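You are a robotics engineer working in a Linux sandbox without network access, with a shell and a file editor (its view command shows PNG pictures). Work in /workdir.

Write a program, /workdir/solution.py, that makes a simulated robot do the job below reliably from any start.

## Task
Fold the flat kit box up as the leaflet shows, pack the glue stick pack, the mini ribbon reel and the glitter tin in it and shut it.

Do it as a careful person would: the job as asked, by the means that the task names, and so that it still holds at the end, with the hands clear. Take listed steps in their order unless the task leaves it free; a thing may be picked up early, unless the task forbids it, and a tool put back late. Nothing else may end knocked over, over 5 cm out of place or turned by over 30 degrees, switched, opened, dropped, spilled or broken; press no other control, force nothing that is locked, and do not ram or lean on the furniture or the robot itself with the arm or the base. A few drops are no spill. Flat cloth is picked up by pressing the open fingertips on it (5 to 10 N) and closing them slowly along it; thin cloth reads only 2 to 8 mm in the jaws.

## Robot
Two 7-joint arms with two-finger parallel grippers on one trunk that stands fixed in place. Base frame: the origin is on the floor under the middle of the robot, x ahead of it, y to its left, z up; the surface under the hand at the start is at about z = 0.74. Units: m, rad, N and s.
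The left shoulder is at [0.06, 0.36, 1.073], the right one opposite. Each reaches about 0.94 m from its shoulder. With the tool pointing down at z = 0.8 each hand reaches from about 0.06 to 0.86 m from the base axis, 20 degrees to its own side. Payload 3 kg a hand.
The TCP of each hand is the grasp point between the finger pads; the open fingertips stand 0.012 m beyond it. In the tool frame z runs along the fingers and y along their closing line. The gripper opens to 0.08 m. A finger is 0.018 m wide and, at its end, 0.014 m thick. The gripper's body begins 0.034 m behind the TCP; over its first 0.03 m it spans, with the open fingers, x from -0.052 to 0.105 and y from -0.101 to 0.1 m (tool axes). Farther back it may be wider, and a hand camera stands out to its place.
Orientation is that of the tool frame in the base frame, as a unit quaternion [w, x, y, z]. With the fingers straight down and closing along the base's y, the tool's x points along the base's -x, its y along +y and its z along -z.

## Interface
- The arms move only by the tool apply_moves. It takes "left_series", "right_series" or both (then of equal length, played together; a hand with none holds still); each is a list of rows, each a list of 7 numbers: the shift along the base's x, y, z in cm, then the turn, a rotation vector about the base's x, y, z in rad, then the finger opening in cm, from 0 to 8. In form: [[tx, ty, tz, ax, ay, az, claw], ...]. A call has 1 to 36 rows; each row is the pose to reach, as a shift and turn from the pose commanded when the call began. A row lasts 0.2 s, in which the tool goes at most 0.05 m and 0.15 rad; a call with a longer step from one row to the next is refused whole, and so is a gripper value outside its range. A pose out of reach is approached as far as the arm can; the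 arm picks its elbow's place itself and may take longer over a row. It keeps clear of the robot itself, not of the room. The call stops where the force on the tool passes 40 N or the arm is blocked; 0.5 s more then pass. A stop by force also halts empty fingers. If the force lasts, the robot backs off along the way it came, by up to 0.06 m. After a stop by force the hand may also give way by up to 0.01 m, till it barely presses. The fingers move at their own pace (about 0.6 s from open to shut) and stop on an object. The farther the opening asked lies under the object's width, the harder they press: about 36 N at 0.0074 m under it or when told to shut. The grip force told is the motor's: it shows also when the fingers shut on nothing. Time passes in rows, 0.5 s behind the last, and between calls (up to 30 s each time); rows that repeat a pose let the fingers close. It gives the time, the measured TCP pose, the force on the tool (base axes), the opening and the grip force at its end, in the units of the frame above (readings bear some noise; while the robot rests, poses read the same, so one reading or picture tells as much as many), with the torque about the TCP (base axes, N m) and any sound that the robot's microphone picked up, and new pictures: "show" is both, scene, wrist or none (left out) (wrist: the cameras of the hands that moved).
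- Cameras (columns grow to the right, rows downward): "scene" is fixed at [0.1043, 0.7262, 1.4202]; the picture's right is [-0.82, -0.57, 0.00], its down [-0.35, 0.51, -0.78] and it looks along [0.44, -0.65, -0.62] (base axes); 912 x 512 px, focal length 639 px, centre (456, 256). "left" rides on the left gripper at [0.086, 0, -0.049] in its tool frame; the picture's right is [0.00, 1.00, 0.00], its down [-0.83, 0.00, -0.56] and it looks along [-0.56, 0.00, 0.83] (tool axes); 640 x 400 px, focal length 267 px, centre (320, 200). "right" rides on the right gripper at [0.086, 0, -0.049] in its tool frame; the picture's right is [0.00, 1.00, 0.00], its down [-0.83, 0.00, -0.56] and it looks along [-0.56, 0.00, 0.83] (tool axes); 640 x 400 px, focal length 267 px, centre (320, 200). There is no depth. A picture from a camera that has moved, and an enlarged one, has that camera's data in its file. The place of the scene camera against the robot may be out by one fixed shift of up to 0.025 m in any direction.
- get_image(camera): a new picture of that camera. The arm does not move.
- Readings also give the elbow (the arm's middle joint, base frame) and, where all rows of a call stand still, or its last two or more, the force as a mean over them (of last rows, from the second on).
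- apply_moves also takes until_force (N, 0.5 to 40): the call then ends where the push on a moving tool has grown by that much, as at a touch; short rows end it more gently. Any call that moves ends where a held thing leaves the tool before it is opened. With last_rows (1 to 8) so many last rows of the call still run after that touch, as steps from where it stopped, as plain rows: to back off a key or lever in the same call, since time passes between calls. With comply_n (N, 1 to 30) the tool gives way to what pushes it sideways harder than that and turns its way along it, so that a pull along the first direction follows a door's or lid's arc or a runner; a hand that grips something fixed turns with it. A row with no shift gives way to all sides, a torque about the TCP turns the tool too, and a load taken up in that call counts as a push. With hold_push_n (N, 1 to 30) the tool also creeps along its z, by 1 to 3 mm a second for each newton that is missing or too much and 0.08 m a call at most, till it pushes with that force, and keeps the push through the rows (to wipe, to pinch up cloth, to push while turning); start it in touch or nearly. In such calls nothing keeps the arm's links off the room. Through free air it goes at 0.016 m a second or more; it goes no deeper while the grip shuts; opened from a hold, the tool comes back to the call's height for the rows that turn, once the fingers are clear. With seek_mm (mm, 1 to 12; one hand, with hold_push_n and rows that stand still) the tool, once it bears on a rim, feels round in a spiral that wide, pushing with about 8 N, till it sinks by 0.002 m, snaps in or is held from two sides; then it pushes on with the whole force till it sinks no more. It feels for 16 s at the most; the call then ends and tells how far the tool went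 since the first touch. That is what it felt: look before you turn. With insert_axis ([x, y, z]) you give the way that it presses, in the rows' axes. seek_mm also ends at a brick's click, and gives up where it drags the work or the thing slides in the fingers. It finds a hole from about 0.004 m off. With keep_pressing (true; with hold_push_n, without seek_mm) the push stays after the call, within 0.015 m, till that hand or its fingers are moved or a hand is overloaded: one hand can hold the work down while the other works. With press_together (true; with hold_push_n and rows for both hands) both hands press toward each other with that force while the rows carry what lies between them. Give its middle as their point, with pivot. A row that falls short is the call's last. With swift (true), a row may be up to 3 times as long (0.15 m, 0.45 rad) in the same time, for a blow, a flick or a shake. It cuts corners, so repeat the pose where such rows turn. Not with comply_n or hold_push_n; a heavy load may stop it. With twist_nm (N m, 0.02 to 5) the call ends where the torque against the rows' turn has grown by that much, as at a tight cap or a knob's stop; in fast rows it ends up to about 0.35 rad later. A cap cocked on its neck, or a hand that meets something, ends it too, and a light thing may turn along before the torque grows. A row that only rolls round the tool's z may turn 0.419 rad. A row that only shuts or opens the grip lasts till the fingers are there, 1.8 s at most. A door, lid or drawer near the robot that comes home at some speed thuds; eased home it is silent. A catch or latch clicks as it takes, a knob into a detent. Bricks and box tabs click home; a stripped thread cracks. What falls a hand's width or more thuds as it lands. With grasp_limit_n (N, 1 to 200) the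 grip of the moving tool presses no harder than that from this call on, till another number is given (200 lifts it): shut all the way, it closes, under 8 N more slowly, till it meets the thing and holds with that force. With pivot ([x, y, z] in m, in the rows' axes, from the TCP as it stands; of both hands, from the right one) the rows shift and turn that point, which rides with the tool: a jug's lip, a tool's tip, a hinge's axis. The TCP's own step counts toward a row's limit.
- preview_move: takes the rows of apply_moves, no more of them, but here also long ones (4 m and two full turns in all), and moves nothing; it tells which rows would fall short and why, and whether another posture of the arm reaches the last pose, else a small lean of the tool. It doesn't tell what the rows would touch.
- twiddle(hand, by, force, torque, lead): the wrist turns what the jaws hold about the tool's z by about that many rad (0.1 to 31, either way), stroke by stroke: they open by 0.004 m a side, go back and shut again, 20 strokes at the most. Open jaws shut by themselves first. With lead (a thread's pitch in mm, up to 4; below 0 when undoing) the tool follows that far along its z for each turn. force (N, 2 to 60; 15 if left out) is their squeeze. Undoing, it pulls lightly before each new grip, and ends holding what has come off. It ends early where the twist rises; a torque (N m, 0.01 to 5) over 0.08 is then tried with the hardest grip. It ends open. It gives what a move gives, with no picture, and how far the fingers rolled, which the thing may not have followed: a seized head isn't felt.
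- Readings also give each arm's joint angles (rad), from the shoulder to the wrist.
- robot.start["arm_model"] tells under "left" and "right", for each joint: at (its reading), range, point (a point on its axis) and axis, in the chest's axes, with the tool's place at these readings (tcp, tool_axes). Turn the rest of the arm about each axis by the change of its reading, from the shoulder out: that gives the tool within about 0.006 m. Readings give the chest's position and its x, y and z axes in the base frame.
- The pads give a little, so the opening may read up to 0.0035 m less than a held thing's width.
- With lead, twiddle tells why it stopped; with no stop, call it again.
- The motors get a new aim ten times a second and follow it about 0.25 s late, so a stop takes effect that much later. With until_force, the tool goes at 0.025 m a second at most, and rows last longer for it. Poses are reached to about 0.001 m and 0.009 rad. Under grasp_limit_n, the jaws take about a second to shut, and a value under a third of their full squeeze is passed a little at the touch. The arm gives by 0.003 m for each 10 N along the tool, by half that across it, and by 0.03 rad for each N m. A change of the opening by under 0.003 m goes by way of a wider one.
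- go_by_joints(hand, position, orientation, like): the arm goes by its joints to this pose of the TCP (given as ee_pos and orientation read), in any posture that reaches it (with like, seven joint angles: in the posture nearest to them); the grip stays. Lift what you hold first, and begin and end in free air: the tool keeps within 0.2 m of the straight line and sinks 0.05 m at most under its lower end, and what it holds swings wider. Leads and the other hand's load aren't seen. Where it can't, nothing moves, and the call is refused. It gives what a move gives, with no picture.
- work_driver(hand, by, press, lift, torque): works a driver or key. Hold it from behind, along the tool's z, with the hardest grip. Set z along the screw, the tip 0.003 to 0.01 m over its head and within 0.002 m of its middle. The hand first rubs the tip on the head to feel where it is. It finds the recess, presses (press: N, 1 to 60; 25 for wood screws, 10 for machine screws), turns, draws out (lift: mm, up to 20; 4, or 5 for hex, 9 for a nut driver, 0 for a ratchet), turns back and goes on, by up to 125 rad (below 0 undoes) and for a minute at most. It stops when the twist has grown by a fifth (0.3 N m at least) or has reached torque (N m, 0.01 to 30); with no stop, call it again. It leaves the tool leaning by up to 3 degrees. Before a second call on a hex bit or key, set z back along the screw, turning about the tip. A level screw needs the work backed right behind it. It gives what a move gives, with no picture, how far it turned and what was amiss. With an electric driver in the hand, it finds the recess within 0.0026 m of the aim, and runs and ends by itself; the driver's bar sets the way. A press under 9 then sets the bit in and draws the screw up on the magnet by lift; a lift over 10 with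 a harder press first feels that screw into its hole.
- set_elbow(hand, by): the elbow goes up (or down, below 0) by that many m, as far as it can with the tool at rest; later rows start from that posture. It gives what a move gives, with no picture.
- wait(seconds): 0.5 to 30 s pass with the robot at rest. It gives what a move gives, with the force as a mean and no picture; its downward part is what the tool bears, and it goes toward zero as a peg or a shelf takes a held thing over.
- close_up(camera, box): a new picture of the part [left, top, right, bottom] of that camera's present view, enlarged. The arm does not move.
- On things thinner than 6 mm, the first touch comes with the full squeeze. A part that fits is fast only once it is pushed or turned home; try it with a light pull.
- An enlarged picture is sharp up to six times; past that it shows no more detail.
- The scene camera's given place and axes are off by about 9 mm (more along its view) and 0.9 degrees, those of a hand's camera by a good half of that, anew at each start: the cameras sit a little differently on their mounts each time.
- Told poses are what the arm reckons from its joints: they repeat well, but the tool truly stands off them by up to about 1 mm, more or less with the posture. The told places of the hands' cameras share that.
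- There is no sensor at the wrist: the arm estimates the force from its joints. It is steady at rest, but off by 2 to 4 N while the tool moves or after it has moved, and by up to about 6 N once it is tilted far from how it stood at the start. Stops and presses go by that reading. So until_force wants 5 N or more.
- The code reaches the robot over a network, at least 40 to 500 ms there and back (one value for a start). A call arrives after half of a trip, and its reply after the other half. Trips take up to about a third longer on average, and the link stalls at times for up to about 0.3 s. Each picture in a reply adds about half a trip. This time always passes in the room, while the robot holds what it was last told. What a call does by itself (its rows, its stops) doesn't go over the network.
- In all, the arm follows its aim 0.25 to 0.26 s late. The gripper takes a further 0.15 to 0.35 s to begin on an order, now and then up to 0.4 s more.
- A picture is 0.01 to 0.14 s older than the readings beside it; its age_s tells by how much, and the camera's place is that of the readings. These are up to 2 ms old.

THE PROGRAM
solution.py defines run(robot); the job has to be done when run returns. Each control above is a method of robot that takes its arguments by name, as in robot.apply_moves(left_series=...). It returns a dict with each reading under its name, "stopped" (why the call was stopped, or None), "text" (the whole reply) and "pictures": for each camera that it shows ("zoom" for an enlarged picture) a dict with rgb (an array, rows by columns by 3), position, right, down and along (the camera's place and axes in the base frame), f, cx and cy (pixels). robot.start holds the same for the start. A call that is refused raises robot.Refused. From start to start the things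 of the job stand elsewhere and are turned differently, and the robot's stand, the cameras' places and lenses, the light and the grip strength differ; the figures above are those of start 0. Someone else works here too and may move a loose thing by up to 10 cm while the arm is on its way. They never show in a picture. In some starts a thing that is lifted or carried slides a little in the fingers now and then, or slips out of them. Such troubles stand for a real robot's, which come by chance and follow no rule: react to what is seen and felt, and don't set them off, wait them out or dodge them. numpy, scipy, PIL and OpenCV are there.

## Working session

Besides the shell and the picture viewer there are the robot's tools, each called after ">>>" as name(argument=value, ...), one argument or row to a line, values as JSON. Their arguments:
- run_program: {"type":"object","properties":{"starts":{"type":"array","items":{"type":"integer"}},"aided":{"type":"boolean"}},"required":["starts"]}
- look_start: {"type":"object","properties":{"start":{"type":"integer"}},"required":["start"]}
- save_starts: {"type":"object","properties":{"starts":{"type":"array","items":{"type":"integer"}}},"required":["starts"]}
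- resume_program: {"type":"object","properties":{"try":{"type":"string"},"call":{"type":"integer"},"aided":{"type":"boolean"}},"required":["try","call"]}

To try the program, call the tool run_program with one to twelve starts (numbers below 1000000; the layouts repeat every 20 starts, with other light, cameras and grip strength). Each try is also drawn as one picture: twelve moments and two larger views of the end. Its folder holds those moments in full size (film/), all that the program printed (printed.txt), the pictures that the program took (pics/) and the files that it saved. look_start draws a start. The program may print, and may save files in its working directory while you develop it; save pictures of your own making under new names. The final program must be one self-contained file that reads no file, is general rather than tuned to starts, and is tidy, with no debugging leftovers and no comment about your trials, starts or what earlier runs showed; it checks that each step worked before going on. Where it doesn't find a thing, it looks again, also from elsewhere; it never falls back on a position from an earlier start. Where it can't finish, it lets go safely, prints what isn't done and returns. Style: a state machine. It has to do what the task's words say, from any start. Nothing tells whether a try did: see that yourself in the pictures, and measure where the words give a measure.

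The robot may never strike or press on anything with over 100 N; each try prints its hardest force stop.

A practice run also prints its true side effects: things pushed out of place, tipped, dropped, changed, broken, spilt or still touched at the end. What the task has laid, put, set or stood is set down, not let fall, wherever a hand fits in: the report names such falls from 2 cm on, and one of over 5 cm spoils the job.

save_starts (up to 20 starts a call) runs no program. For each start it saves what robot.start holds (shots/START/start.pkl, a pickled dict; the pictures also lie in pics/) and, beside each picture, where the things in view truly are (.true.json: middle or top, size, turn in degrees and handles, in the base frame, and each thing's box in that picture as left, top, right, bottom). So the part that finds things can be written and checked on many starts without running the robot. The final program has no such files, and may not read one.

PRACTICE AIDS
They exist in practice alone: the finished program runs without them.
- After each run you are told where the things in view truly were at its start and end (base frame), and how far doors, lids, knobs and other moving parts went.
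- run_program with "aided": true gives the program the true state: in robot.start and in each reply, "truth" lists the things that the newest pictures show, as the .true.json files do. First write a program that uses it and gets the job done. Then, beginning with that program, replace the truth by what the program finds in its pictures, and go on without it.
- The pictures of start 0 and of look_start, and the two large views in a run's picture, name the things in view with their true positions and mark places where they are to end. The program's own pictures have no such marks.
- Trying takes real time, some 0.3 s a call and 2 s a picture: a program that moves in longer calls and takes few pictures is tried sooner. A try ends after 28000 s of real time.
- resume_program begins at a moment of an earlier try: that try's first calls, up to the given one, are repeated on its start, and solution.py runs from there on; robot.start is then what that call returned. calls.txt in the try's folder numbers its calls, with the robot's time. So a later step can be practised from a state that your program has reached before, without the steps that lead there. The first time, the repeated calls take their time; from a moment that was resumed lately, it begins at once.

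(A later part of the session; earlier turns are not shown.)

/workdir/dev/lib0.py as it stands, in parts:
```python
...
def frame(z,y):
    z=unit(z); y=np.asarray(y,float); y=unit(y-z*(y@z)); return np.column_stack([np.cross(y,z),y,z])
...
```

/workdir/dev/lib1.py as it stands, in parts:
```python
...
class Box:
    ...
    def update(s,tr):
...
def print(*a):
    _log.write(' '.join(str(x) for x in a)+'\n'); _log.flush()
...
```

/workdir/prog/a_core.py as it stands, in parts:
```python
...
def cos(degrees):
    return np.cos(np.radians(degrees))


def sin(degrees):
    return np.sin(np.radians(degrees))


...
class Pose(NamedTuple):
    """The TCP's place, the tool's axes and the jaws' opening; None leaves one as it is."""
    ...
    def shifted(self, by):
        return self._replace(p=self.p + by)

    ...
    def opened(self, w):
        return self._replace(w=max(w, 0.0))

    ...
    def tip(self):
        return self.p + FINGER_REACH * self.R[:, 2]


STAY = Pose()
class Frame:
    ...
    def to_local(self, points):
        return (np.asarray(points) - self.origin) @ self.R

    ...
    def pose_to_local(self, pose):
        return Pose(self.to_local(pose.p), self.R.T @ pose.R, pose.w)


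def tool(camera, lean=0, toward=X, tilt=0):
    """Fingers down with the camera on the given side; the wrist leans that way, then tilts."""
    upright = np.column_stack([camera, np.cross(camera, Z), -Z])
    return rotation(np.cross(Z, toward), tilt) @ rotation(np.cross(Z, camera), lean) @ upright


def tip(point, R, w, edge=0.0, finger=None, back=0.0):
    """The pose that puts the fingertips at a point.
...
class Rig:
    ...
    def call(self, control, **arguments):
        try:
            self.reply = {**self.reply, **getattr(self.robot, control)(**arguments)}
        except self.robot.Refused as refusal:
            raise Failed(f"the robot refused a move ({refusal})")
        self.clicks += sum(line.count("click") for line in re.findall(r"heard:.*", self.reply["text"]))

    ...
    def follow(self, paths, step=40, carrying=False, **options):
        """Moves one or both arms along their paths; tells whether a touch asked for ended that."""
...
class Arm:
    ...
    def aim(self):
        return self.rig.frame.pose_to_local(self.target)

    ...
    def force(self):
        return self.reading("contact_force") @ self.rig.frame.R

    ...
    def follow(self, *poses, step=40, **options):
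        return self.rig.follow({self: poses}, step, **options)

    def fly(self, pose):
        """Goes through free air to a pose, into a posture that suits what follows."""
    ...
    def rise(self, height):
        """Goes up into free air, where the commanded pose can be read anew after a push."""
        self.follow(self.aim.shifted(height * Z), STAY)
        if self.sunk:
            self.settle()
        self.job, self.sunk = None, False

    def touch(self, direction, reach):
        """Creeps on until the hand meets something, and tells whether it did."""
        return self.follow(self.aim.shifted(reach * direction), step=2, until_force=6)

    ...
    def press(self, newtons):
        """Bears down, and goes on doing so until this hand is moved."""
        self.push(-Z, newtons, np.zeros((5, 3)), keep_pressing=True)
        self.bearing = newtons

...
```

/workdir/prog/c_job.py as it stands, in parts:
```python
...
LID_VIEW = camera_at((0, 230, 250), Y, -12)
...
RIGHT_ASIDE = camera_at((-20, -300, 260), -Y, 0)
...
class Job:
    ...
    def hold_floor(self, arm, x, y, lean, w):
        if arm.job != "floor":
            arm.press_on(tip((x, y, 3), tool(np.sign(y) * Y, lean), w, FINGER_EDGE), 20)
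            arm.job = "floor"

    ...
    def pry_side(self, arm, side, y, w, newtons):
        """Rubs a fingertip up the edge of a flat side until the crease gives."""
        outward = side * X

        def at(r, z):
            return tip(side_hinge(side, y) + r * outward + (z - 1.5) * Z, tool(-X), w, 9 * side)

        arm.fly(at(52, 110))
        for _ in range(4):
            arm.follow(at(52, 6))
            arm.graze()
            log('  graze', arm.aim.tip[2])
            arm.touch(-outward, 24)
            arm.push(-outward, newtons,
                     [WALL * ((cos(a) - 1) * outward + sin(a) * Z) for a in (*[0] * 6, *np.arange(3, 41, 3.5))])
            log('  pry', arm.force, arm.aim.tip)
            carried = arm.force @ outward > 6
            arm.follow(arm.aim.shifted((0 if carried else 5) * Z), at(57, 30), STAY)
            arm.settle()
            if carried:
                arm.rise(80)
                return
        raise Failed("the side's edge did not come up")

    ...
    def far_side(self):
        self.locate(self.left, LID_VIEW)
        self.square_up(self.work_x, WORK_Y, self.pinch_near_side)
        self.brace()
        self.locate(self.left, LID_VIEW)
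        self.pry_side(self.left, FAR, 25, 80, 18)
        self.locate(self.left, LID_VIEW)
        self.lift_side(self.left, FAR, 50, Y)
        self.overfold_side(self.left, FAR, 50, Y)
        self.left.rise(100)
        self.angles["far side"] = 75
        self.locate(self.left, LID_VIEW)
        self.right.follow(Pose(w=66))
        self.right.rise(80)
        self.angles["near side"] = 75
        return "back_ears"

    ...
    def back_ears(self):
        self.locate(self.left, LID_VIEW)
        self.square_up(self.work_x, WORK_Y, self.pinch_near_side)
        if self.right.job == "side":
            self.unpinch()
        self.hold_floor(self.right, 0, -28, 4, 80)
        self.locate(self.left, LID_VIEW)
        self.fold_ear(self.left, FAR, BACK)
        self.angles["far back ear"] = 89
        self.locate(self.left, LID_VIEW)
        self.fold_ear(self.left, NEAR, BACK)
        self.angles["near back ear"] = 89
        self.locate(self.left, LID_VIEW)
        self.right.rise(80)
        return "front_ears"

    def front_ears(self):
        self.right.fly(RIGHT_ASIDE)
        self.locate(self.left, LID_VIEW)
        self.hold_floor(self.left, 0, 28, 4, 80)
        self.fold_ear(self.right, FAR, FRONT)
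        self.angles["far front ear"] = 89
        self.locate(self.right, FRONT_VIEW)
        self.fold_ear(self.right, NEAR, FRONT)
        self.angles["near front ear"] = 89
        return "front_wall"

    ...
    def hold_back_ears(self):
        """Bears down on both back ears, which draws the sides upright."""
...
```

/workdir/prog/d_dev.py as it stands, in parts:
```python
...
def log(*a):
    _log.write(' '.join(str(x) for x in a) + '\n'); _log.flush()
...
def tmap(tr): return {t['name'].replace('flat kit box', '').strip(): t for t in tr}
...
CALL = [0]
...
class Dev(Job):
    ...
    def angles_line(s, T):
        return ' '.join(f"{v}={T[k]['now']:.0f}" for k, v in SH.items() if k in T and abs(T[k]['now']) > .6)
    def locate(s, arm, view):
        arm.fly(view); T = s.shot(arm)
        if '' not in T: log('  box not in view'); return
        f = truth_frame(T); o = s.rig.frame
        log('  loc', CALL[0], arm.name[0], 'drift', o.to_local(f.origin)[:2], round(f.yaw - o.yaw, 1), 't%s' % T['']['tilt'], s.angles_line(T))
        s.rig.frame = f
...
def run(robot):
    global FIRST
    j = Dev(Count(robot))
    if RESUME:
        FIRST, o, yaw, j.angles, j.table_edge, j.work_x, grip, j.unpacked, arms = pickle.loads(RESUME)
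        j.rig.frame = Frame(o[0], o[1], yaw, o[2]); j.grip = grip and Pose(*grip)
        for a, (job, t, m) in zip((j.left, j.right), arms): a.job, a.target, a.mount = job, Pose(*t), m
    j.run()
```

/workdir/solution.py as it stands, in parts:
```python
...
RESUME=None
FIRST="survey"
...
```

```bash
cd /workdir && python3 - <<'E'
import re
p='prog/c_job.py'; s=open(p).read()
s=s.replace("""        self.right.follow(Pose(w=66))
        self.right.rise(80)
""","""        self.right.follow(self.right.aim.shifted(12 * Z), Pose(w=66))
        self.right.rise(80)
""")
s=s.replace("self.hold_floor(self.right, 0, -28, 4, 80)","self.hold_floor(self.right, 0, -60, 4, 80)")
s=s.replace("self.hold_floor(self.left, 0, 28, 4, 80)","self.hold_floor(self.left, 0, 36, 4, 80)")
s=s.replace("""            arm.touch(-outward, 24)
""","""            arm.touch(-outward, 24)
            log('  edge', arm.aim.tip, arm.force)
""")
open(p,'w').write(s)
E
prog/mk
```

```text
(no output)
```

>>> run_program(
  starts=[8,3,14,1],
  aided=true,
)

```text
start 8: the program ran to its end; ended at 432 s after 216 calls; force stops 3, the hardest at 40 N; side effects: kit box inner is still touched; picture: runs/073_start8/film.png
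truly, at the start (base frame, m): flat kit box middle [0.389, 0.14, 0.741], turned -34.0 degrees; glue stick pack middle [0.549, -0.263, 0.752], turned 130.0 degrees; flat kit box inside top [0.39, 0.141, 0.743], turned -34.0 degrees; mini ribbon reel middle [0.439, -0.368, 0.753], turned 141.0 degrees; glitter tin middle [0.474, -0.287, 0.753], turned 116.0 degrees; flat kit box right front ear middle [0.42, -0.009, 0.741], turned to -0.0 degrees (shut 90.0, open 0.0); flat kit box front wall middle [0.331, 0.054, 0.741], turned to -0.0 degrees (shut 90.0, open 0.0); flat kit box right side middle [0.48, 0.079, 0.741], turned to 0.0 degrees (shut 90.0, open 0.0); flat kit box wall top middle [0.316, 0.032, 0.741], turned to -0.0 degrees (shut 90.0, open 0.0); flat kit box inner wall middle [0.302, 0.011, 0.741], turned to -0.0 degrees (shut 90.0, open 0.0); order tray middle [0.488, -0.307, 0.746], turned 126.0 degrees; flat kit box right back ear middle [0.538, 0.165, 0.741], turned to 0.0 degrees (shut 90.0, open 0.0); flat kit box back wall middle [0.448, 0.226, 0.741], turned to -0.0 degrees (shut 90.0, open 0.0); flat kit box left front ear middle [0.239, 0.113, 0.741], turned to -0.0 degrees (shut 90.0, open 0.0); flat kit box left side middle [0.299, 0.201, 0.741], turned to 0.0 degrees (shut 90.0, open 0.0); flat kit box left back ear middle [0.357, 0.287, 0.741], turned to 0.0 degrees (shut 90.0, open 0.0)
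truly, at the end (base frame, m): flat kit box middle [0.447, 0.294, 0.742], turned 1.0 degrees; flat kit box inside top [0.447, 0.296, 0.743], turned 1.0 degrees; mini ribbon reel middle [0.439, -0.368, 0.753], turned 141.0 degrees; flat kit box inner wall middle [0.448, 0.2, 0.788], turned to 71.7 degrees (shut 90.0, open 0.0); flat kit box wall top middle [0.448, 0.18, 0.776], turned to 40.8 degrees (shut 90.0, open 0.0); flat kit box front wall middle [0.448, 0.196, 0.757], turned to 43.7 degrees (shut 90.0, open 0.0); flat kit box right front ear middle [0.513, 0.217, 0.771], turned to 91.0 degrees (shut 90.0, open 0.0); flat kit box left front ear middle [0.383, 0.215, 0.771], turned to 90.6 degrees (shut 90.0, open 0.0); flat kit box right side middle [0.539, 0.296, 0.763], turned to 74.5 degrees (shut 90.0, open 0.0); flat kit box left side middle [0.354, 0.293, 0.763], turned to 74.9 degrees (shut 90.0, open 0.0); flat kit box right back ear middle [0.514, 0.372, 0.77], turned to 93.2 degrees (shut 90.0, open 0.0); flat kit box left back ear middle [0.378, 0.372, 0.77], turned to 88.9 degrees (shut 90.0, open 0.0); flat kit box lid middle [0.444, 0.498, 0.741], turned to 0.1 degrees (shut 90.0, open 0.0); flat kit box back wall middle [0.445, 0.399, 0.742], turned to -0.1 degrees (shut 90.0, open 0.0); flat kit box right lid wing middle [0.543, 0.502, 0.742], turned to 0.1 degrees (shut 90.0, open 0.0); flat kit box left lid wing middle [0.345, 0.499, 0.742], turned to 0.1 degrees (shut 90.0, open 0.0)
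truly, parts that move: flat kit box right front ear turns from 90 (shut) to 0 (open) degrees: -0 at the start, -15.5 to 165.7 on the way, 91 at the end; flat kit box front wall turns from 90 (shut) to 0 (open) degrees: -0 at the start, -0.1 to 91.1 on the way, 43.7 at the end; flat kit box right side turns from 90 (shut) to 0 (open) degrees: 0 at the start, 0 to 142.4 on the way, 74.5 at the end; flat kit box wall top turns from 90 (shut) to 0 (open) degrees: -0 at the start, -0 to 69.6 on the way, 40.8 at the end; flat kit box inner wall turns from 90 (shut) to 0 (open) degrees: -0 at the start, -0 to 118.2 on the way, 71.7 at the end; flat kit box right back ear turns from 90 (shut) to 0 (open) degrees: 0 at the start, -15.5 to 166.1 on the way, 93.2 at the end; flat kit box back wall turns from 90 (shut) to 0 (open) degrees: -0 at the start, -0.1 to 4.6 on the way, -0.1 at the end; flat kit box left front ear turns from 90 (shut) to 0 (open) degrees: -0 at the start, -17.5 to 162.2 on the way, 90.6 at the end

start 3: the program ran to its end; ended at 312 s after 165 calls; force stops 0; side effects: kit box front is still touched; kit box right back ear is still touched; kit box left back ear is still touched; kit box inner is still touched; picture: runs/073_start3/film.png
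truly, at the start (base frame, m): flat kit box middle [0.448, 0.187, 0.741], turned 24.0 degrees; glue stick pack middle [0.555, -0.166, 0.752], turned 68.0 degrees; flat kit box inside top [0.448, 0.188, 0.743], turned 24.0 degrees; mini ribbon reel middle [0.412, -0.117, 0.753], turned 79.0 degrees; glitter tin middle [0.499, -0.11, 0.753], turned 54.0 degrees; purple t-shirt middle [0.782, -0.155, 0.776], its own corners (two of the hem, then the upper outer ends) [[0.782, -0.075, 0.742], [0.793, -0.147, 0.742], [0.69, -0.202, 0.741], [0.865, -0.1, 0.741]], the middle of its top edge [0.769, -0.237, 0.745], 19% lying open; order tray middle [0.488, -0.133, 0.746], turned 64.0 degrees; flat kit box right side middle [0.548, 0.231, 0.741], turned to 0.0 degrees (shut 90.0, open 0.0); flat kit box right back ear middle [0.506, 0.326, 0.741], turned to 0.0 degrees (shut 90.0, open 0.0); flat kit box back wall middle [0.406, 0.282, 0.741], turned to -0.0 degrees (shut 90.0, open 0.0); box leaflet middle [0.786, 0.303, 0.873], turned -74.0 degrees; flat kit box right front ear middle [0.591, 0.133, 0.741], turned to -0.0 degrees (shut 90.0, open 0.0); flat kit box inner wall middle [0.511, 0.044, 0.741], turned to -0.0 degrees (shut 90.0, open 0.0); flat kit box front wall middle [0.491, 0.091, 0.741], turned to -0.0 degrees (shut 90.0, open 0.0); flat kit box right lid wing middle [0.456, 0.415, 0.741], turned to 0.0 degrees (shut 90.0, open 0.0); flat kit box wall top middle [0.501, 0.068, 0.741], turned to -0.0 degrees (shut 90.0, open 0.0)
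truly, at the end (base frame, m): flat kit box middle [0.444, 0.314, 0.745], turned 3.0 degrees; glue stick pack middle [0.555, -0.166, 0.752], turned 68.0 degrees; flat kit box inside top [0.444, 0.316, 0.746], turned 3.0 degrees; mini ribbon reel middle [0.412, -0.117, 0.753], turned 79.0 degrees; flat kit box front wall middle [0.448, 0.217, 0.764], turned to 44.7 degrees (shut 90.0, open 0.0); flat kit box wall top middle [0.449, 0.199, 0.783], turned to -1.2 degrees (shut 90.0, open 0.0); flat kit box inner wall middle [0.448, 0.217, 0.794], turned to 111.5 degrees (shut 90.0, open 0.0); flat kit box right front ear middle [0.505, 0.239, 0.769], turned to 89.9 degrees (shut 90.0, open 0.0); flat kit box left front ear middle [0.39, 0.233, 0.769], turned to 89.1 degrees (shut 90.0, open 0.0); flat kit box back wall middle [0.439, 0.418, 0.741], turned to 2.2 degrees (shut 90.0, open 0.0); flat kit box right back ear middle [0.504, 0.383, 0.764], turned to 119.6 degrees (shut 90.0, open 0.0); flat kit box left back ear middle [0.378, 0.38, 0.763], turned to 113.3 degrees (shut 90.0, open 0.0); flat kit box right side middle [0.529, 0.319, 0.767], turned to 92.0 degrees (shut 90.0, open 0.0); flat kit box left side middle [0.358, 0.31, 0.767], turned to 92.0 degrees (shut 90.0, open 0.0); flat kit box lid middle [0.434, 0.517, 0.742], turned to -0.1 degrees (shut 90.0, open 0.0); flat kit box right lid wing middle [0.533, 0.525, 0.742], turned to 0.0 degrees (shut 90.0, open 0.0)
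truly, parts that move: flat kit box right side turns from 90 (shut) to 0 (open) degrees: 0 at the start, 0 to 142.8 on the way, 92 at the end; flat kit box right back ear turns from 90 (shut) to 0 (open) degrees: 0 at the start, -16.8 to 166.4 on the way, 119.6 at the end; flat kit box back wall turns from 90 (shut) to 0 (open) degrees: -0 at the start, -0 to 2.3 on the way, 2.2 at the end; flat kit box right front ear turns from 90 (shut) to 0 (open) degrees: -0 at the start, -16.8 to 165.8 on the way, 89.9 at the end; flat kit box inner wall turns from 90 (shut) to 0 (open) degrees: -0 at the start, -0 to 111.5 on the way, 111.5 at the end; flat kit box front wall turns from 90 (shut) to 0 (open) degrees: -0 at the start, -0.2 to 90.7 on the way, 44.7 at the end; flat kit box right lid wing turns from 90 (shut) to 0 (open) degrees: 0 at the start, 0 to 0.1 on the way, 0 at the end; flat kit box wall top turns from 90 (shut) to 0 (open) degrees: -0 at the start, -1.2 to 21.9 on the way, -1.2 at the end

start 14: the program ran to its end; ended at 340 s after 172 calls; force stops 0; side effects: kit box front is still touched; kit box inner is still touched; kit box right back ear is still touched; kit box left back ear is still touched; picture: runs/073_start14/film.png
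truly, at the start (base frame, m): flat kit box middle [0.627, 0.156, 0.741], turned 0.0 degrees; glue stick pack middle [0.674, -0.179, 0.752], turned 70.0 degrees; flat kit box inside top [0.627, 0.158, 0.743], turned 0.0 degrees; mini ribbon reel middle [0.529, -0.135, 0.753], turned 81.0 degrees; glitter tin middle [0.616, -0.125, 0.753], turned 56.0 degrees; flat kit box back wall middle [0.626, 0.26, 0.741], turned to -0.0 degrees (shut 90.0, open 0.0); flat kit box right back ear middle [0.735, 0.26, 0.741], turned to 0.0 degrees (shut 90.0, open 0.0); flat kit box right side middle [0.736, 0.157, 0.741], turned to 0.0 degrees (shut 90.0, open 0.0); flat kit box lid middle [0.625, 0.359, 0.741], turned to 0.0 degrees (shut 90.0, open 0.0); flat kit box left back ear middle [0.517, 0.259, 0.741], turned to 0.0 degrees (shut 90.0, open 0.0); flat kit box right lid wing middle [0.725, 0.363, 0.741], turned to 0.0 degrees (shut 90.0, open 0.0); flat kit box left side middle [0.517, 0.155, 0.741], turned to 0.0 degrees (shut 90.0, open 0.0); flat kit box front wall middle [0.627, 0.052, 0.741], turned to -0.0 degrees (shut 90.0, open 0.0); flat kit box right front ear middle [0.736, 0.05, 0.741], turned to -0.0 degrees (shut 90.0, open 0.0); order tray middle [0.605, -0.148, 0.746], turned 66.0 degrees; flat kit box left lid wing middle [0.526, 0.362, 0.741], turned to 0.0 degrees (shut 90.0, open 0.0)
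truly, at the end (base frame, m): flat kit box middle [0.5, 0.297, 0.741], turned 2.0 degrees; glue stick pack middle [0.674, -0.179, 0.752], turned 70.0 degrees; flat kit box inside top [0.5, 0.299, 0.743], turned 2.0 degrees; mini ribbon reel middle [0.529, -0.135, 0.753], turned 81.0 degrees; glitter tin middle [0.616, -0.125, 0.753], turned 56.0 degrees; flat kit box inner wall middle [0.503, 0.224, 0.77], turned to 128.5 degrees (shut 90.0, open 0.0); flat kit box front wall middle [0.503, 0.216, 0.764], turned to 90.7 degrees (shut 90.0, open 0.0); flat kit box wall top middle [0.503, 0.219, 0.789], turned to 41.3 degrees (shut 90.0, open 0.0); flat kit box back wall middle [0.497, 0.401, 0.741], turned to 0.2 degrees (shut 90.0, open 0.0); flat kit box right front ear middle [0.56, 0.221, 0.764], turned to 90.1 degrees (shut 90.0, open 0.0); flat kit box left front ear middle [0.445, 0.217, 0.764], turned to 90.1 degrees (shut 90.0, open 0.0); flat kit box right back ear middle [0.559, 0.376, 0.764], turned to 92.2 degrees (shut 90.0, open 0.0); flat kit box left back ear middle [0.437, 0.372, 0.764], turned to 92.3 degrees (shut 90.0, open 0.0); flat kit box right side middle [0.587, 0.3, 0.764], turned to 90.6 degrees (shut 90.0, open 0.0); flat kit box left side middle [0.414, 0.294, 0.764], turned to 90.6 degrees (shut 90.0, open 0.0); flat kit box lid middle [0.494, 0.5, 0.742], turned to -0.2 degrees (shut 90.0, open 0.0)
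truly, parts that move: flat kit box back wall turns from 90 (shut) to 0 (open) degrees: -0 at the start, -0 to 0.2 on the way, 0.2 at the end; flat kit box right back ear turns from 90 (shut) to 0 (open) degrees: 0 at the start, -14.6 to 165.5 on the way, 92.2 at the end; flat kit box right side turns from 90 (shut) to 0 (open) degrees: 0 at the start, 0 to 142 on the way, 90.6 at the end; flat kit box lid turns from 90 (shut) to 0 (open) degrees: 0 at the start, -0.2 to 0 on the way, -0.2 at the end; flat kit box left back ear turns from 90 (shut) to 0 (open) degrees: 0 at the start, -21.4 to 165.4 on the way, 92.3 at the end; flat kit box right lid wing turns from 90 (shut) to 0 (open) degrees: 0 at the start, 0 to 0 on the way, 0 at the end; flat kit box left side turns from 90 (shut) to 0 (open) degrees: 0 at the start, 0 to 144.7 on the way, 90.6 at the end; flat kit box front wall turns from 90 (shut) to 0 (open) degrees: -0 at the start, -0.1 to 90.9 on the way, 90.7 at the end

start 1: the program ran to its end; ended at 344 s after 175 calls; force stops 1, the hardest at 40 N; side effects: kit box front is still touched; kit box inner is still touched; kit box right back ear is still touched; kit box left back ear is still touched; picture: runs/073_start1/film.png
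truly, at the start (base frame, m): flat kit box middle [0.463, 0.198, 0.741], turned -1.0 degrees; glue stick pack middle [0.617, -0.156, 0.752], turned 163.0 degrees; flat kit box inside top [0.463, 0.2, 0.743], turned -1.0 degrees; mini ribbon reel middle [0.581, -0.303, 0.753], turned 174.0 degrees; glitter tin middle [0.567, -0.217, 0.753], turned 149.0 degrees; box leaflet middle [0.797, 0.219, 0.873], turned -96.0 degrees; order tray middle [0.59, -0.226, 0.746], turned 159.0 degrees; flat kit box right side middle [0.572, 0.197, 0.741], turned to 0.0 degrees (shut 90.0, open 0.0); flat kit box right back ear middle [0.572, 0.301, 0.741], turned to 0.0 degrees (shut 90.0, open 0.0); flat kit box right front ear middle [0.57, 0.091, 0.741], turned to -0.0 degrees (shut 90.0, open 0.0); flat kit box back wall middle [0.464, 0.303, 0.741], turned to -0.0 degrees (shut 90.0, open 0.0); flat kit box front wall middle [0.461, 0.094, 0.741], turned to -0.0 degrees (shut 90.0, open 0.0); flat kit box right lid wing middle [0.564, 0.404, 0.741], turned to 0.0 degrees (shut 90.0, open 0.0); flat kit box wall top middle [0.461, 0.068, 0.741], turned to -0.0 degrees (shut 90.0, open 0.0); flat kit box inner wall middle [0.461, 0.043, 0.741], turned to -0.0 degrees (shut 90.0, open 0.0); purple t-shirt middle [0.832, -0.255, 0.776], its own corners (two of the hem, then the upper outer ends) [[0.832, -0.175, 0.742], [0.843, -0.248, 0.742], [0.74, -0.302, 0.741], [0.915, -0.2, 0.741]], the middle of its top edge [0.819, -0.337, 0.745], 19% lying open
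truly, at the end (base frame, m): flat kit box middle [0.447, 0.292, 0.741], turned 0.0 degrees; flat kit box inside top [0.447, 0.294, 0.743], turned 0.0 degrees; flat kit box inner wall middle [0.447, 0.225, 0.766], turned to 64.5 degrees (shut 90.0, open 0.0); flat kit box front wall middle [0.447, 0.21, 0.764], turned to 88.6 degrees (shut 90.0, open 0.0); flat kit box wall top middle [0.447, 0.213, 0.786], turned to 94.8 degrees (shut 90.0, open 0.0); flat kit box back wall middle [0.447, 0.396, 0.741], turned to 0.3 degrees (shut 90.0, open 0.0); flat kit box left front ear middle [0.389, 0.214, 0.764], turned to 89.5 degrees (shut 90.0, open 0.0); flat kit box right front ear middle [0.505, 0.214, 0.764], turned to 89.5 degrees (shut 90.0, open 0.0); flat kit box left back ear middle [0.386, 0.369, 0.764], turned to 92.2 degrees (shut 90.0, open 0.0); flat kit box right back ear middle [0.508, 0.369, 0.764], turned to 92.0 degrees (shut 90.0, open 0.0); flat kit box left side middle [0.36, 0.292, 0.764], turned to 90.5 degrees (shut 90.0, open 0.0); flat kit box right side middle [0.533, 0.292, 0.764], turned to 90.0 degrees (shut 90.0, open 0.0); flat kit box lid middle [0.447, 0.495, 0.742], turned to -0.2 degrees (shut 90.0, open 0.0); flat kit box right lid wing middle [0.546, 0.498, 0.742], turned to 0.1 degrees (shut 90.0, open 0.0); flat kit box left lid wing middle [0.348, 0.498, 0.742], turned to 0.1 degrees (shut 90.0, open 0.0); flat kit box lid flap middle [0.447, 0.59, 0.742], turned to 0.0 degrees (shut 90.0, open 0.0)
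truly, parts that move: flat kit box right side turns from 90 (shut) to 0 (open) degrees: 0 at the start, 0 to 142.5 on the way, 90 at the end; flat kit box right back ear turns from 90 (shut) to 0 (open) degrees: 0 at the start, -16.1 to 163 on the way, 92 at the end; flat kit box right front ear turns from 90 (shut) to 0 (open) degrees: -0 at the start, -16.1 to 165.8 on the way, 89.5 at the end; flat kit box back wall turns from 90 (shut) to 0 (open) degrees: -0 at the start, -0 to 0.3 on the way, 0.3 at the end; flat kit box front wall turns from 90 (shut) to 0 (open) degrees: -0 at the start, -0.1 to 91.9 on the way, 88.6 at the end; flat kit box right lid wing turns from 90 (shut) to 0 (open) degrees: 0 at the start, 0 to 0.2 on the way, 0.1 at the end; flat kit box wall top turns from 90 (shut) to 0 (open) degrees: -0 at the start, -0 to 94.9 on the way, 94.8 at the end; flat kit box inner wall turns from 90 (shut) to 0 (open) degrees: -0 at the start, -0 to 64.5 on the way, 64.5 at the end
```

```bash
cd /workdir && dev/L 4
```

```text
=== /workdir/runs/073_start1/

survey 0 t=0
blank [462.5 198.4 740. ] -0.5086097092816881 edge 276
calibrate 4 t=4 | cal drift [0. 0.1] -0.0
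near_side 14 t=20 | graze 1.2000479994719324 | edge [-139.8 -35.6 1.2] [-1.5 0.7 0.7] | pry [-1.1 2.1 0.4] [-120. -34.9 29. ] | graze 0.900407978377121 | edge [-134.7 -34.9 1.3] [-2.4 -0.1 0.1] | pry [-8.5 0.1 0.2] [-119.4 -34.4 28.9] | loc 40 r drift [4.6 1.1] 0.6 t0 L=22
far_side 47 t=84 | loc 50 l drift [-0.5 -0.2] 0.1 t0 L=90 lf=-8 lb=-8 | loc 60 l drift [1.9 0.7] 0.0 t0 L=82 lf=-8 lb=-8 | graze 0.6000959995200201 | edge [140.3 25.1 0.8] [-0.5 -1.1 -0.3] | pry [10.1 -0.9 4.1] [123.5 26. 31.1] | loc 71 l drift [-3. 2.6] 1.3 t0 L=84 R=18 lf=-8 lb=-8 | loc 79 l drift [-0.5 1. ] 0.7 t0 L=84 R=74 lf=-8 rf=-5 lb=-8 rb=-5
back_ears 81 t=151 | loc 83 l drift [3.5 -2.1] 0.7 t0 L=75 R=74 lf=-8 rf=-5 lb=-8 rb=-5 | loc 99 l drift [-0.5 -0.6] 0.3 t0 L=75 R=73 lf=-8 rf=-5 lb=-8 rb=-5 F=1 | loc 108 l drift [-0.2 1.3] 0.4 t0 L=75 R=74 lf=-8 rf=-5 lb=-8 F=1 | loc 117 l drift [0.6 0.7] -0.2 t0 L=75 R=74 lf=-8 rf=-5 F=1
front_ears 118 t=224 | loc 121 l drift [-0. -0.8] -0.1 t0 lf=-8 F=1 | loc 135 r drift [0. -0.1] -0.1 t0 L=75 R=74 lf=-8 F=1
front_wall 141 t=273 | loc 144 r drift [0.5 -0. ] -0.1 t0 L=75 R=74
inner_wall 159 t=309 | loc 163 l drift [0.3 1.9] -0.1 t0 F=44 T=8 I=17
FAILED 174 Failed('the inner wall did not come down') w 56.2 17.9
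END L=90 R=90 F=89 T=95 I=64
=== /workdir/runs/073_start3/

survey 0 t=0
blank [448.1 186.8 740. ] 23.95996772036566 edge 252
calibrate 4 t=4 | cal drift [0. -0.] -0.0
near_side 14 t=19 | graze 0.3000240159946088 | edge [-139.8 -34.9 0.5] [-0.8 1.6 0.8] | pry [-11.6 -1.2 2.3] [-127.7 -35.1 27.2] | loc 33 r drift [3.1 -0.1] 0.5 t0 L=10
far_side 40 t=68 | loc 43 l drift [-0.3 -0. ] 0.1 t0 L=90 lf=-9 lb=-9 | loc 53 l drift [1.6 0.7] -0.2 t0 L=85 lf=-9 lb=-9 | graze 0.20002399959193617 | edge [140.6 25.1 0.3] [0.7 0.9 -0.1] | pry [1.3 -1.3 -0.6] [108.5 25.3 27.7] | graze 0.20002399987992803 | edge [137.7 25.2 0.3] [0.7 -0.4 -0.5] | pry [9.1 3.8 1.1] [121.2 26.5 30.2] | loc 71 l drift [-3.5 2.6] 1.5 t0 L=87 R=20 lf=-9 lb=-9 | loc 79 l drift [-0. 1.] 0.6 t0 L=87 R=74 lf=-9 rf=-5 lb=-9 rb=-5
back_ears 81 t=145 | loc 83 l drift [2.4 -2.8] 0.4 t0 L=75 R=74 lf=-9 rf=-5 lb=-9 rb=-5 | loc 91 l drift [0.9 1. ] 0.0 t0 L=75 R=74 lf=-9 rf=-5 lb=-9 rb=-5 | loc 100 l drift [-0.3 1.3] 0.4 t0 L=74 R=74 lf=-9 rf=-5 lb=-9 | loc 109 l drift [0.3 0.2] -0.1 t0 L=75 R=74 lf=-9 rf=-5 lb=88
front_ears 110 t=201 | loc 113 l drift [-0.4 -0.4] -0.0 t0 lf=-9 lb=88 | loc 127 r drift [-0.4 -0.2] -0.3 t0 L=75 R=74 lf=-9 lb=88
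front_wall 133 t=247 | loc 136 r drift [0.4 -0.1] 0.3 t0 L=75 R=74 lb=88
inner_wall 149 t=279 | loc 153 l drift [0.5 2.1] -0.2 t0 lb=88 F=41 T=3 I=24
FAILED 164 Failed('the inner wall did not come down') w 58.6 19.8
END L=92 R=92 lb=113 rb=120 F=45 T=-1 I=112 B=2
=== /workdir/runs/073_start8/

survey 0 t=0
blank [389.3 140.1 740. ] -34.02526147629444 edge 212
calibrate 4 t=4 | cal drift [0. 0.2] -0.0
near_side 14 t=23 | graze 3.552713678800501e-15 | edge [-140.1 -35.7 0.6] [-2.6 0.8 0.7] | pry [-1.6 1.8 -0.1] [-118.3 -35.2 28. ] | graze -0.10000000000002629 | edge [-136.3 -35.1 0.5] [-2.7 2.3 -1.3] | pry [-10.5 -2.3 1.9] [-120.1 -35.3 28.6] | loc 42 r drift [7. 1.3] 1.4 t0 L=19
far_side 49 t=97 | loc 52 l drift [-0. 0.6] -0.1 t0 L=90 lf=-6 lb=-6 | loc 62 l drift [2.7 0.6] -0.2 t0 L=83 lf=-6 lb=-6 | graze 0.5000479994720006 | edge [142.6 25.6 0.7] [1.7 0.1 -0.5] | pry [0.7 0.5 0.8] [109.1 24.9 28.3] | graze 0.39999999999997726 | edge [140.1 25.2 0.7] [1.8 0.6 0.4] | pry [10.1 3. 4.8] [123.8 26.8 30.7] | loc 82 l drift [-0.9 4.5] 1.6 t0 L=79 R=20 lf=-6 lb=-6 | loc 90 l drift [-0.8 1.4] 0.9 t0 L=79 R=74 lf=-6 rf=-4 lb=-6 rb=-4
back_ears 92 t=184 | loc 94 l drift [1.2 -3.2] 0.5 t0 L=75 R=74 lf=-6 rf=-4 lb=-6 rb=-4 | loc 110 l drift [1.4 -0.6] 0.3 t0 L=74 R=73 lf=-6 rf=-4 lb=-6 rb=-4 | loc 119 l drift [-0.2 1.1] 0.3 t0 L=74 R=74 lf=-6 rf=-4 lb=-6 | loc 128 l drift [0.5 0.7] -0.0 t0 L=75 R=74 lf=-6 rf=-4
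front_ears 129 t=258 | loc 132 l drift [-0.5 -0.7] -0.1 t0 lf=-6 | loc 146 r drift [0.5 0.4] 0.1 t0 L=75 R=74 lf=-6
front_wall 152 t=310 | loc 155 r drift [0.5 -0. ] -0.1 t0 L=75 R=74
inner_wall 168 t=344 | loc 172 l drift [-0.1 1.6] 0.1 t0 F=44 T=6 I=20 | palm [0.7 -76.8 10. ] [-2.4 -2.6 13.5] | stop 188 stopped in row 3 (right hand): the held thing left the tool; the commanded pose is now the | palm [1.3 -75.8 9.5] [-8.4 -8. 22.1] | palm [1.7 -75.6 8.9] [-9.4 -10.9 27.9] | stop 193 stopped in row 2 (right hand): the held thing left the tool; the commanded pose is now the
lock_tabs 196 t=399 | top [0.8 -74.4 47.2] [-8.2 -6.4 29.1]
back_wall 207 t=417 | loc 212 l drift [-0.2 1.6] 0.3 t0 F=46 T=39 I=68 | stop 215 stopped in row 3 (right hand): the force on the tool passed its limit at 40 N (the reading
FAILED 215 Failed('a move was cut short (stopped in row 3 (right hand): the force on the tool passed its limit at 40 N (the readings are from after the stop))') w 80.0 33.9
END L=75 R=75 F=42 T=41 I=72
=== /workdir/runs/073_start14/

survey 0 t=0
blank [626.7 156.1 740. ] 0.49847328176381617 edge 388
calibrate 4 t=4 | cal drift [-0.2 -0. ] -0.2
near_side 14 t=19 | graze 0.6000239997600225 | edge [-137.6 -35.1 0.8] [2.5 0.6 0.9] | pry [1. 0.3 -0.7] [-117.3 -34.9 27.9] | graze 0.9002159961120473 | edge [-144.7 -34.7 0.8] [1. -0.5 -0.3] | pry [-6.6 -2.6 1.4] [-117.6 -34.1 28.5] | loc 40 r drift [7.6 1.3] 1.0 t0 L=20
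far_side 47 t=82 | loc 50 l drift [-0.5 -0.1] -0.0 t0 L=90 lf=-8 lb=-8 | loc 60 l drift [0.9 1.4] -0.1 t0 L=89 lf=-8 lb=-8 | graze 2.3999951997311086e-05 | edge [139.8 25.2 0.6] [1.2 0.2 -0.4] | pry [-0.1 -0.1 -0.3] [111.6 24.3 27.3] | graze 0.30009599961595157 | edge [137.3 25.2 1. ] [1.9 1.6 0.6] | pry [8.9 4.1 5.2] [118.5 26. 31. ] | loc 78 l drift [-3.5 3. ] 1.1 t0 L=90 R=23 lf=-8 lb=-8 | loc 86 l drift [0.4 0.4] 0.3 t0 L=90 R=73 lf=-8 rf=-3 lb=-8 rb=-3
back_ears 88 t=163 | loc 90 l drift [2.9 -2.3] 0.9 t0 L=74 R=73 lf=-8 rf=-3 lb=-8 rb=-3 | loc 98 l drift [0.8 1. ] -0.0 t0 L=74 R=73 lf=-8 rf=-3 lb=-8 rb=-3 | loc 107 l drift [-0. 1.] 0.2 t0 L=74 R=74 lf=-8 rf=-3 lb=-8 | loc 116 l drift [0.8 0.8] -0.1 t0 L=75 R=74 lf=-8 rf=-3
front_ears 117 t=221 | loc 120 l drift [-0.4 -0.7] -0.1 t0 lf=-8 | loc 134 r drift [0.3 -0.2] -0.1 t0 L=75 R=74 lf=-8
front_wall 140 t=270 | loc 143 r drift [0.8 -0. ] 0.1 t0 L=75 R=74 lf=94
inner_wall 156 t=303 | loc 160 l drift [-0.1 2.1] -0.1 t0 lf=94 F=42 T=3 I=22
FAILED 171 Failed('the inner wall did not come down') w 54.5 12.5
END L=91 R=91 F=91 T=41 I=129
```

```bash
cd /workdir && python3 - <<'E'
p='prog/mk'; s=open(p).read()
s=s.replace("""    res=open(a[0],'rb').read() if a and a[0]!='-' else None
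""","""    import glob,re
    res=None
    if a and a[0]!='-':
        res={}
        for f in sorted(sum((glob.glob(g) for g in a[0].split(',')),[])):
            n=int(f.split('_')[-1][:-4]); run=f.rsplit('/',1)[0]
            t=[float(m[1]) for m in (re.match(r'\\S+ %d t=([\\d.]+)'%n,l) for l in open(run+'/log.txt')) if m][0]
            res[t]=(n,open(f,'rb').read()); print(run,n,t)
""").replace("""    if res: s+='\\nCALL[0]=%s\\n'%a[0].split('_')[-1][:-4]\n""","")
open(p,'w').write(s)
p='prog/d_dev.py'; s=open(p).read()
s=s.replace("""        FIRST, o, yaw, j.angles, j.table_edge, j.work_x, grip, j.unpacked, arms = pickle.loads(RESUME)""",
"""        CALL[0], data = RESUME[min(RESUME, key=lambda t: abs(t - robot.start['time']))]
        FIRST, o, yaw, j.angles, j.table_edge, j.work_x, grip, j.unpacked, arms = pickle.loads(data)""")
s=s.replace("""    def locate(s, arm, view):""","""    def peek(s, tag):
        T = {}
        for cam in ('left', 'right'):
            s.rig.call('get_image', camera=cam); T.update(tmap(s.rig.reply.get('truth') or []))
        d = s.rig.frame.to_local(np.array(T['']['centre']) * 1000) if '' in T else None
        log('  ' + tag, d, s.angles_line(T), 'w%.1f' % s.right.width, 'z%.1f' % s.rig.frame.pose_to_local(s.right.measured).tip[2], s.right.force.round())
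    def locate(s, arm, view):""")
open(p,'w').write(s)
E
cat > prog/x1.py <<'E'

def inner_wall(self):
    arm = self.right
    arm.fly(RIGHT_ASIDE)
    self.locate(self.left, LID_VIEW)
    self.hold_back_ears()
    self.left.press(26)

    def behind(r, z):
        return tip((0, -81.5 - r, z), tool(-X, 0, -Y, 20), 50, 0, Y, 12)

    def over(angle, r):
        return behind(-r * sin(angle), 46.5 + r * cos(angle))

    def around(angle, r, tilt, w=None, lean=0):
        y, z = -75 + r * cos(angle) + 1.5 * sin(angle), 49 - r * sin(angle) + 1.5 * cos(angle)
        w = w or (y + 83.3) / cos(tilt)
        return tip((0, -83.3 + w * cos(tilt), z), tool(-X, lean, -Y, tilt), w, 0, Y)

    arm.fly(behind(70, 130))
    arm.follow(behind(80, 62))
    self.peek('p0')
    arm.follow(*[behind(90 * cos(a), 90 * sin(a)) for a in range(50, 91, 10)], over(20, 46), step=4)
    self.peek('p1')
    arm.follow(over(35, 45), over(50, 45), over(66, 46), step=4)
    self.peek('p2')
    arm.follow(around(-5, 36, 20), around(20, 35, 20), step=4)
    self.peek('p3')
    arm.follow(around(40, 34, 15), around(55, 33.5, 10), step=4)
    self.peek('p4')
    arm.follow(around(62, 40, 5), around(70, 42, 2), step=4)
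    self.peek('p5')
    arm.follow(around(80, 41.5, 0), around(90, 41, 0, 9).opened(0), STAY, STAY, step=4)
    self.peek('pinch')
    arm.follow(STAY, STAY, STAY, grasp_limit_n=14)
    arm.follow(around(90, 34, 0, 9, -18).opened(0), step=4)
    self.peek('lean')
    for newtons in (14, 21, 28):
        arm.press(newtons)
        self.peek('palm')
    arm.follow(arm.aim.opened(40), STAY, grasp_limit_n=200)
    arm.rise(16)
    arm.follow(Pose(w=60), STAY)
    arm.rise(55)
    self.peek('free')
    return "lock_tabs"
Dev.inner_wall = inner_wall
E
X=x1.py prog/mk 'runs/073_*/s_inner_wall_*.pkl' back_wall
```

```text
runs/073_start1 159 309.0
runs/073_start14 156 303.0
runs/073_start3 149 279.0
runs/073_start8 168 344.0
```

```bash
cd /workdir && python3 - <<'E'
p='prog/x1.py'; s=open(p).read()
s=s.replace("arm.follow(around(62, 40, 5), around(70, 42, 2), step=4)","arm.follow(around(62, 39, 5, None, -4), around(70, 40.5, 2, None, -8), step=4)")
s=s.replace("arm.follow(around(80, 41.5, 0), around(90, 41, 0, 9).opened(0), STAY, STAY, step=4)","arm.follow(around(80, 39.5, 0, None, -8), around(90, 39, 0, 9, -8).opened(0), STAY, STAY, step=4)")
s=s.replace("""    arm.follow(around(90, 34, 0, 9, -18).opened(0), step=4)
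""","")
open(p,'w').write(s)
E
X=x1.py prog/mk 'runs/073_*/s_inner_wall_*.pkl' back_wall
```

```text
runs/073_start1 159 309.0
runs/073_start14 156 303.0
runs/073_start3 149 279.0
runs/073_start8 168 344.0
```

>>> resume_program(
  try="073_start14",
  call=156,
  aided=true,
)

```text
start 14: the program ran to its end; ended at 385 s after 69 calls; force stops 0; side effects: none; picture: runs/074_start14/film.png
truly, at the start (base frame, m): flat kit box middle [0.627, 0.156, 0.741], turned 0.0 degrees; glue stick pack middle [0.674, -0.179, 0.752], turned 70.0 degrees; flat kit box inside top [0.627, 0.158, 0.743], turned 0.0 degrees; mini ribbon reel middle [0.529, -0.135, 0.753], turned 81.0 degrees; glitter tin middle [0.616, -0.125, 0.753], turned 56.0 degrees; flat kit box back wall middle [0.626, 0.26, 0.741], turned to -0.0 degrees (shut 90.0, open 0.0); flat kit box right back ear middle [0.735, 0.26, 0.741], turned to 0.0 degrees (shut 90.0, open 0.0); flat kit box right side middle [0.736, 0.157, 0.741], turned to 0.0 degrees (shut 90.0, open 0.0); flat kit box lid middle [0.625, 0.359, 0.741], turned to 0.0 degrees (shut 90.0, open 0.0); flat kit box left back ear middle [0.517, 0.259, 0.741], turned to 0.0 degrees (shut 90.0, open 0.0); flat kit box right lid wing middle [0.725, 0.363, 0.741], turned to 0.0 degrees (shut 90.0, open 0.0); flat kit box left side middle [0.517, 0.155, 0.741], turned to 0.0 degrees (shut 90.0, open 0.0); flat kit box front wall middle [0.627, 0.052, 0.741], turned to -0.0 degrees (shut 90.0, open 0.0); flat kit box right front ear middle [0.736, 0.05, 0.741], turned to -0.0 degrees (shut 90.0, open 0.0); order tray middle [0.605, -0.148, 0.746], turned 66.0 degrees; flat kit box left lid wing middle [0.526, 0.362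, 0.741], turned to 0.0 degrees (shut 90.0, open 0.0)
truly, at the end (base frame, m): flat kit box middle [0.502, 0.296, 0.741], turned 3.0 degrees; glue stick pack middle [0.674, -0.179, 0.752], turned 70.0 degrees; flat kit box inside top [0.502, 0.297, 0.743], turned 3.0 degrees; mini ribbon reel middle [0.529, -0.135, 0.753], turned 81.0 degrees; glitter tin middle [0.616, -0.125, 0.753], turned 56.0 degrees; flat kit box wall top middle [0.507, 0.185, 0.78], turned to 34.8 degrees (shut 90.0, open 0.0); flat kit box left back ear middle [0.431, 0.371, 0.77], turned to 89.8 degrees (shut 90.0, open 0.0); flat kit box right back ear middle [0.566, 0.377, 0.77], turned to 90.6 degrees (shut 90.0, open 0.0); flat kit box inner wall middle [0.506, 0.206, 0.791], turned to 73.9 degrees (shut 90.0, open 0.0); flat kit box back wall middle [0.497, 0.4, 0.742], turned to 0.1 degrees (shut 90.0, open 0.0); flat kit box front wall middle [0.506, 0.2, 0.759], turned to 50.3 degrees (shut 90.0, open 0.0); flat kit box left side middle [0.41, 0.291, 0.763], turned to 74.9 degrees (shut 90.0, open 0.0); flat kit box right side middle [0.594, 0.3, 0.763], turned to 74.6 degrees (shut 90.0, open 0.0); flat kit box left front ear middle [0.441, 0.215, 0.771], turned to 90.1 degrees (shut 90.0, open 0.0); flat kit box right front ear middle [0.571, 0.22, 0.771], turned to 89.9 degrees (shut 90.0, open 0.0); flat kit box lid middle [0.493, 0.499, 0.742], turned to -0.1 degrees (shut 90.0, open 0.0)
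truly, parts that move: flat kit box back wall turns from 90 (shut) to 0 (open) degrees: -0 at the start, -0 to 0.8 on the way, 0.1 at the end; flat kit box right back ear turns from 90 (shut) to 0 (open) degrees: 0 at the start, -14.6 to 165.5 on the way, 90.6 at the end; flat kit box right side turns from 90 (shut) to 0 (open) degrees: 0 at the start, 0 to 142 on the way, 74.6 at the end; flat kit box lid turns from 90 (shut) to 0 (open) degrees: 0 at the start, -0.3 to 0 on the way, -0.1 at the end; flat kit box left back ear turns from 90 (shut) to 0 (open) degrees: 0 at the start, -21.4 to 165.4 on the way, 89.8 at the end; flat kit box right lid wing turns from 90 (shut) to 0 (open) degrees: 0 at the start, 0 to 0 on the way, 0 at the end; flat kit box left side turns from 90 (shut) to 0 (open) degrees: 0 at the start, 0 to 144.7 on the way, 74.9 at the end; flat kit box front wall turns from 90 (shut) to 0 (open) degrees: -0 at the start, -0.1 to 90.7 on the way, 50.3 at the end
```

>>> resume_program(
  try="073_start1",
  call=159,
  aided=true,
)

```text
start 1: the program ran to its end; ended at 392 s after 68 calls; force stops 1, the hardest at 40 N; side effects: none; picture: runs/075_start1/film.png
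truly, at the start (base frame, m): flat kit box middle [0.463, 0.198, 0.741], turned -1.0 degrees; glue stick pack middle [0.617, -0.156, 0.752], turned 163.0 degrees; flat kit box inside top [0.463, 0.2, 0.743], turned -1.0 degrees; mini ribbon reel middle [0.581, -0.303, 0.753], turned 174.0 degrees; glitter tin middle [0.567, -0.217, 0.753], turned 149.0 degrees; box leaflet middle [0.797, 0.219, 0.873], turned -96.0 degrees; order tray middle [0.59, -0.226, 0.746], turned 159.0 degrees; flat kit box right side middle [0.572, 0.197, 0.741], turned to 0.0 degrees (shut 90.0, open 0.0); flat kit box right back ear middle [0.572, 0.301, 0.741], turned to 0.0 degrees (shut 90.0, open 0.0); flat kit box right front ear middle [0.57, 0.091, 0.741], turned to -0.0 degrees (shut 90.0, open 0.0); flat kit box back wall middle [0.464, 0.303, 0.741], turned to -0.0 degrees (shut 90.0, open 0.0); flat kit box front wall middle [0.461, 0.094, 0.741], turned to -0.0 degrees (shut 90.0, open 0.0); flat kit box right lid wing middle [0.564, 0.404, 0.741], turned to 0.0 degrees (shut 90.0, open 0.0); flat kit box wall top middle [0.461, 0.068, 0.741], turned to -0.0 degrees (shut 90.0, open 0.0); flat kit box inner wall middle [0.461, 0.043, 0.741], turned to -0.0 degrees (shut 90.0, open 0.0); purple t-shirt middle [0.832, -0.255, 0.776], its own corners (two of the hem, then the upper outer ends) [[0.832, -0.175, 0.742], [0.843, -0.248, 0.742], [0.74, -0.302, 0.741], [0.915, -0.2, 0.741]], the middle of its top edge [0.819, -0.337, 0.745], 19% lying open
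truly, at the end (base frame, m): flat kit box middle [0.446, 0.294, 0.741], turned 0.0 degrees; glue stick pack middle [0.617, -0.156, 0.752], turned 163.0 degrees; flat kit box inside top [0.446, 0.296, 0.743], turned 0.0 degrees; glitter tin middle [0.567, -0.217, 0.753], turned 149.0 degrees; flat kit box left back ear middle [0.386, 0.372, 0.763], turned to 90.7 degrees (shut 90.0, open 0.0); flat kit box right back ear middle [0.506, 0.372, 0.763], turned to 91.8 degrees (shut 90.0, open 0.0); flat kit box back wall middle [0.446, 0.399, 0.742], turned to 0.2 degrees (shut 90.0, open 0.0); flat kit box wall top middle [0.447, 0.216, 0.788], turned to 72.4 degrees (shut 90.0, open 0.0); flat kit box left side middle [0.361, 0.294, 0.764], turned to 91.9 degrees (shut 90.0, open 0.0); flat kit box right side middle [0.532, 0.295, 0.764], turned to 91.9 degrees (shut 90.0, open 0.0); flat kit box front wall middle [0.447, 0.213, 0.764], turned to 89.6 degrees (shut 90.0, open 0.0); flat kit box inner wall middle [0.447, 0.22, 0.766], turned to 106.2 degrees (shut 90.0, open 0.0); flat kit box lid middle [0.446, 0.498, 0.742], turned to -0.2 degrees (shut 90.0, open 0.0); flat kit box left lid wing middle [0.346, 0.5, 0.742], turned to 0.1 degrees (shut 90.0, open 0.0); flat kit box right lid wing middle [0.545, 0.501, 0.742], turned to 0.1 degrees (shut 90.0, open 0.0); flat kit box lid flap middle [0.445, 0.592, 0.742], turned to 0.0 degrees (shut 90.0, open 0.0)
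truly, parts that move: flat kit box right side turns from 90 (shut) to 0 (open) degrees: 0 at the start, 0 to 142.5 on the way, 91.9 at the end; flat kit box right back ear turns from 90 (shut) to 0 (open) degrees: 0 at the start, -16.1 to 163 on the way, 91.8 at the end; flat kit box right front ear turns from 90 (shut) to 0 (open) degrees: -0 at the start, -16.1 to 165.8 on the way, 89.6 at the end; flat kit box back wall turns from 90 (shut) to 0 (open) degrees: -0 at the start, -0 to 0.5 on the way, 0.2 at the end; flat kit box front wall turns from 90 (shut) to 0 (open) degrees: -0 at the start, -0.1 to 91.9 on the way, 89.6 at the end; flat kit box right lid wing turns from 90 (shut) to 0 (open) degrees: 0 at the start, 0 to 0.2 on the way, 0.1 at the end; flat kit box wall top turns from 90 (shut) to 0 (open) degrees: -0 at the start, -0 to 98.3 on the way, 72.4 at the end; flat kit box inner wall turns from 90 (shut) to 0 (open) degrees: -0 at the start, -0 to 109.9 on the way, 106.2 at the end
```

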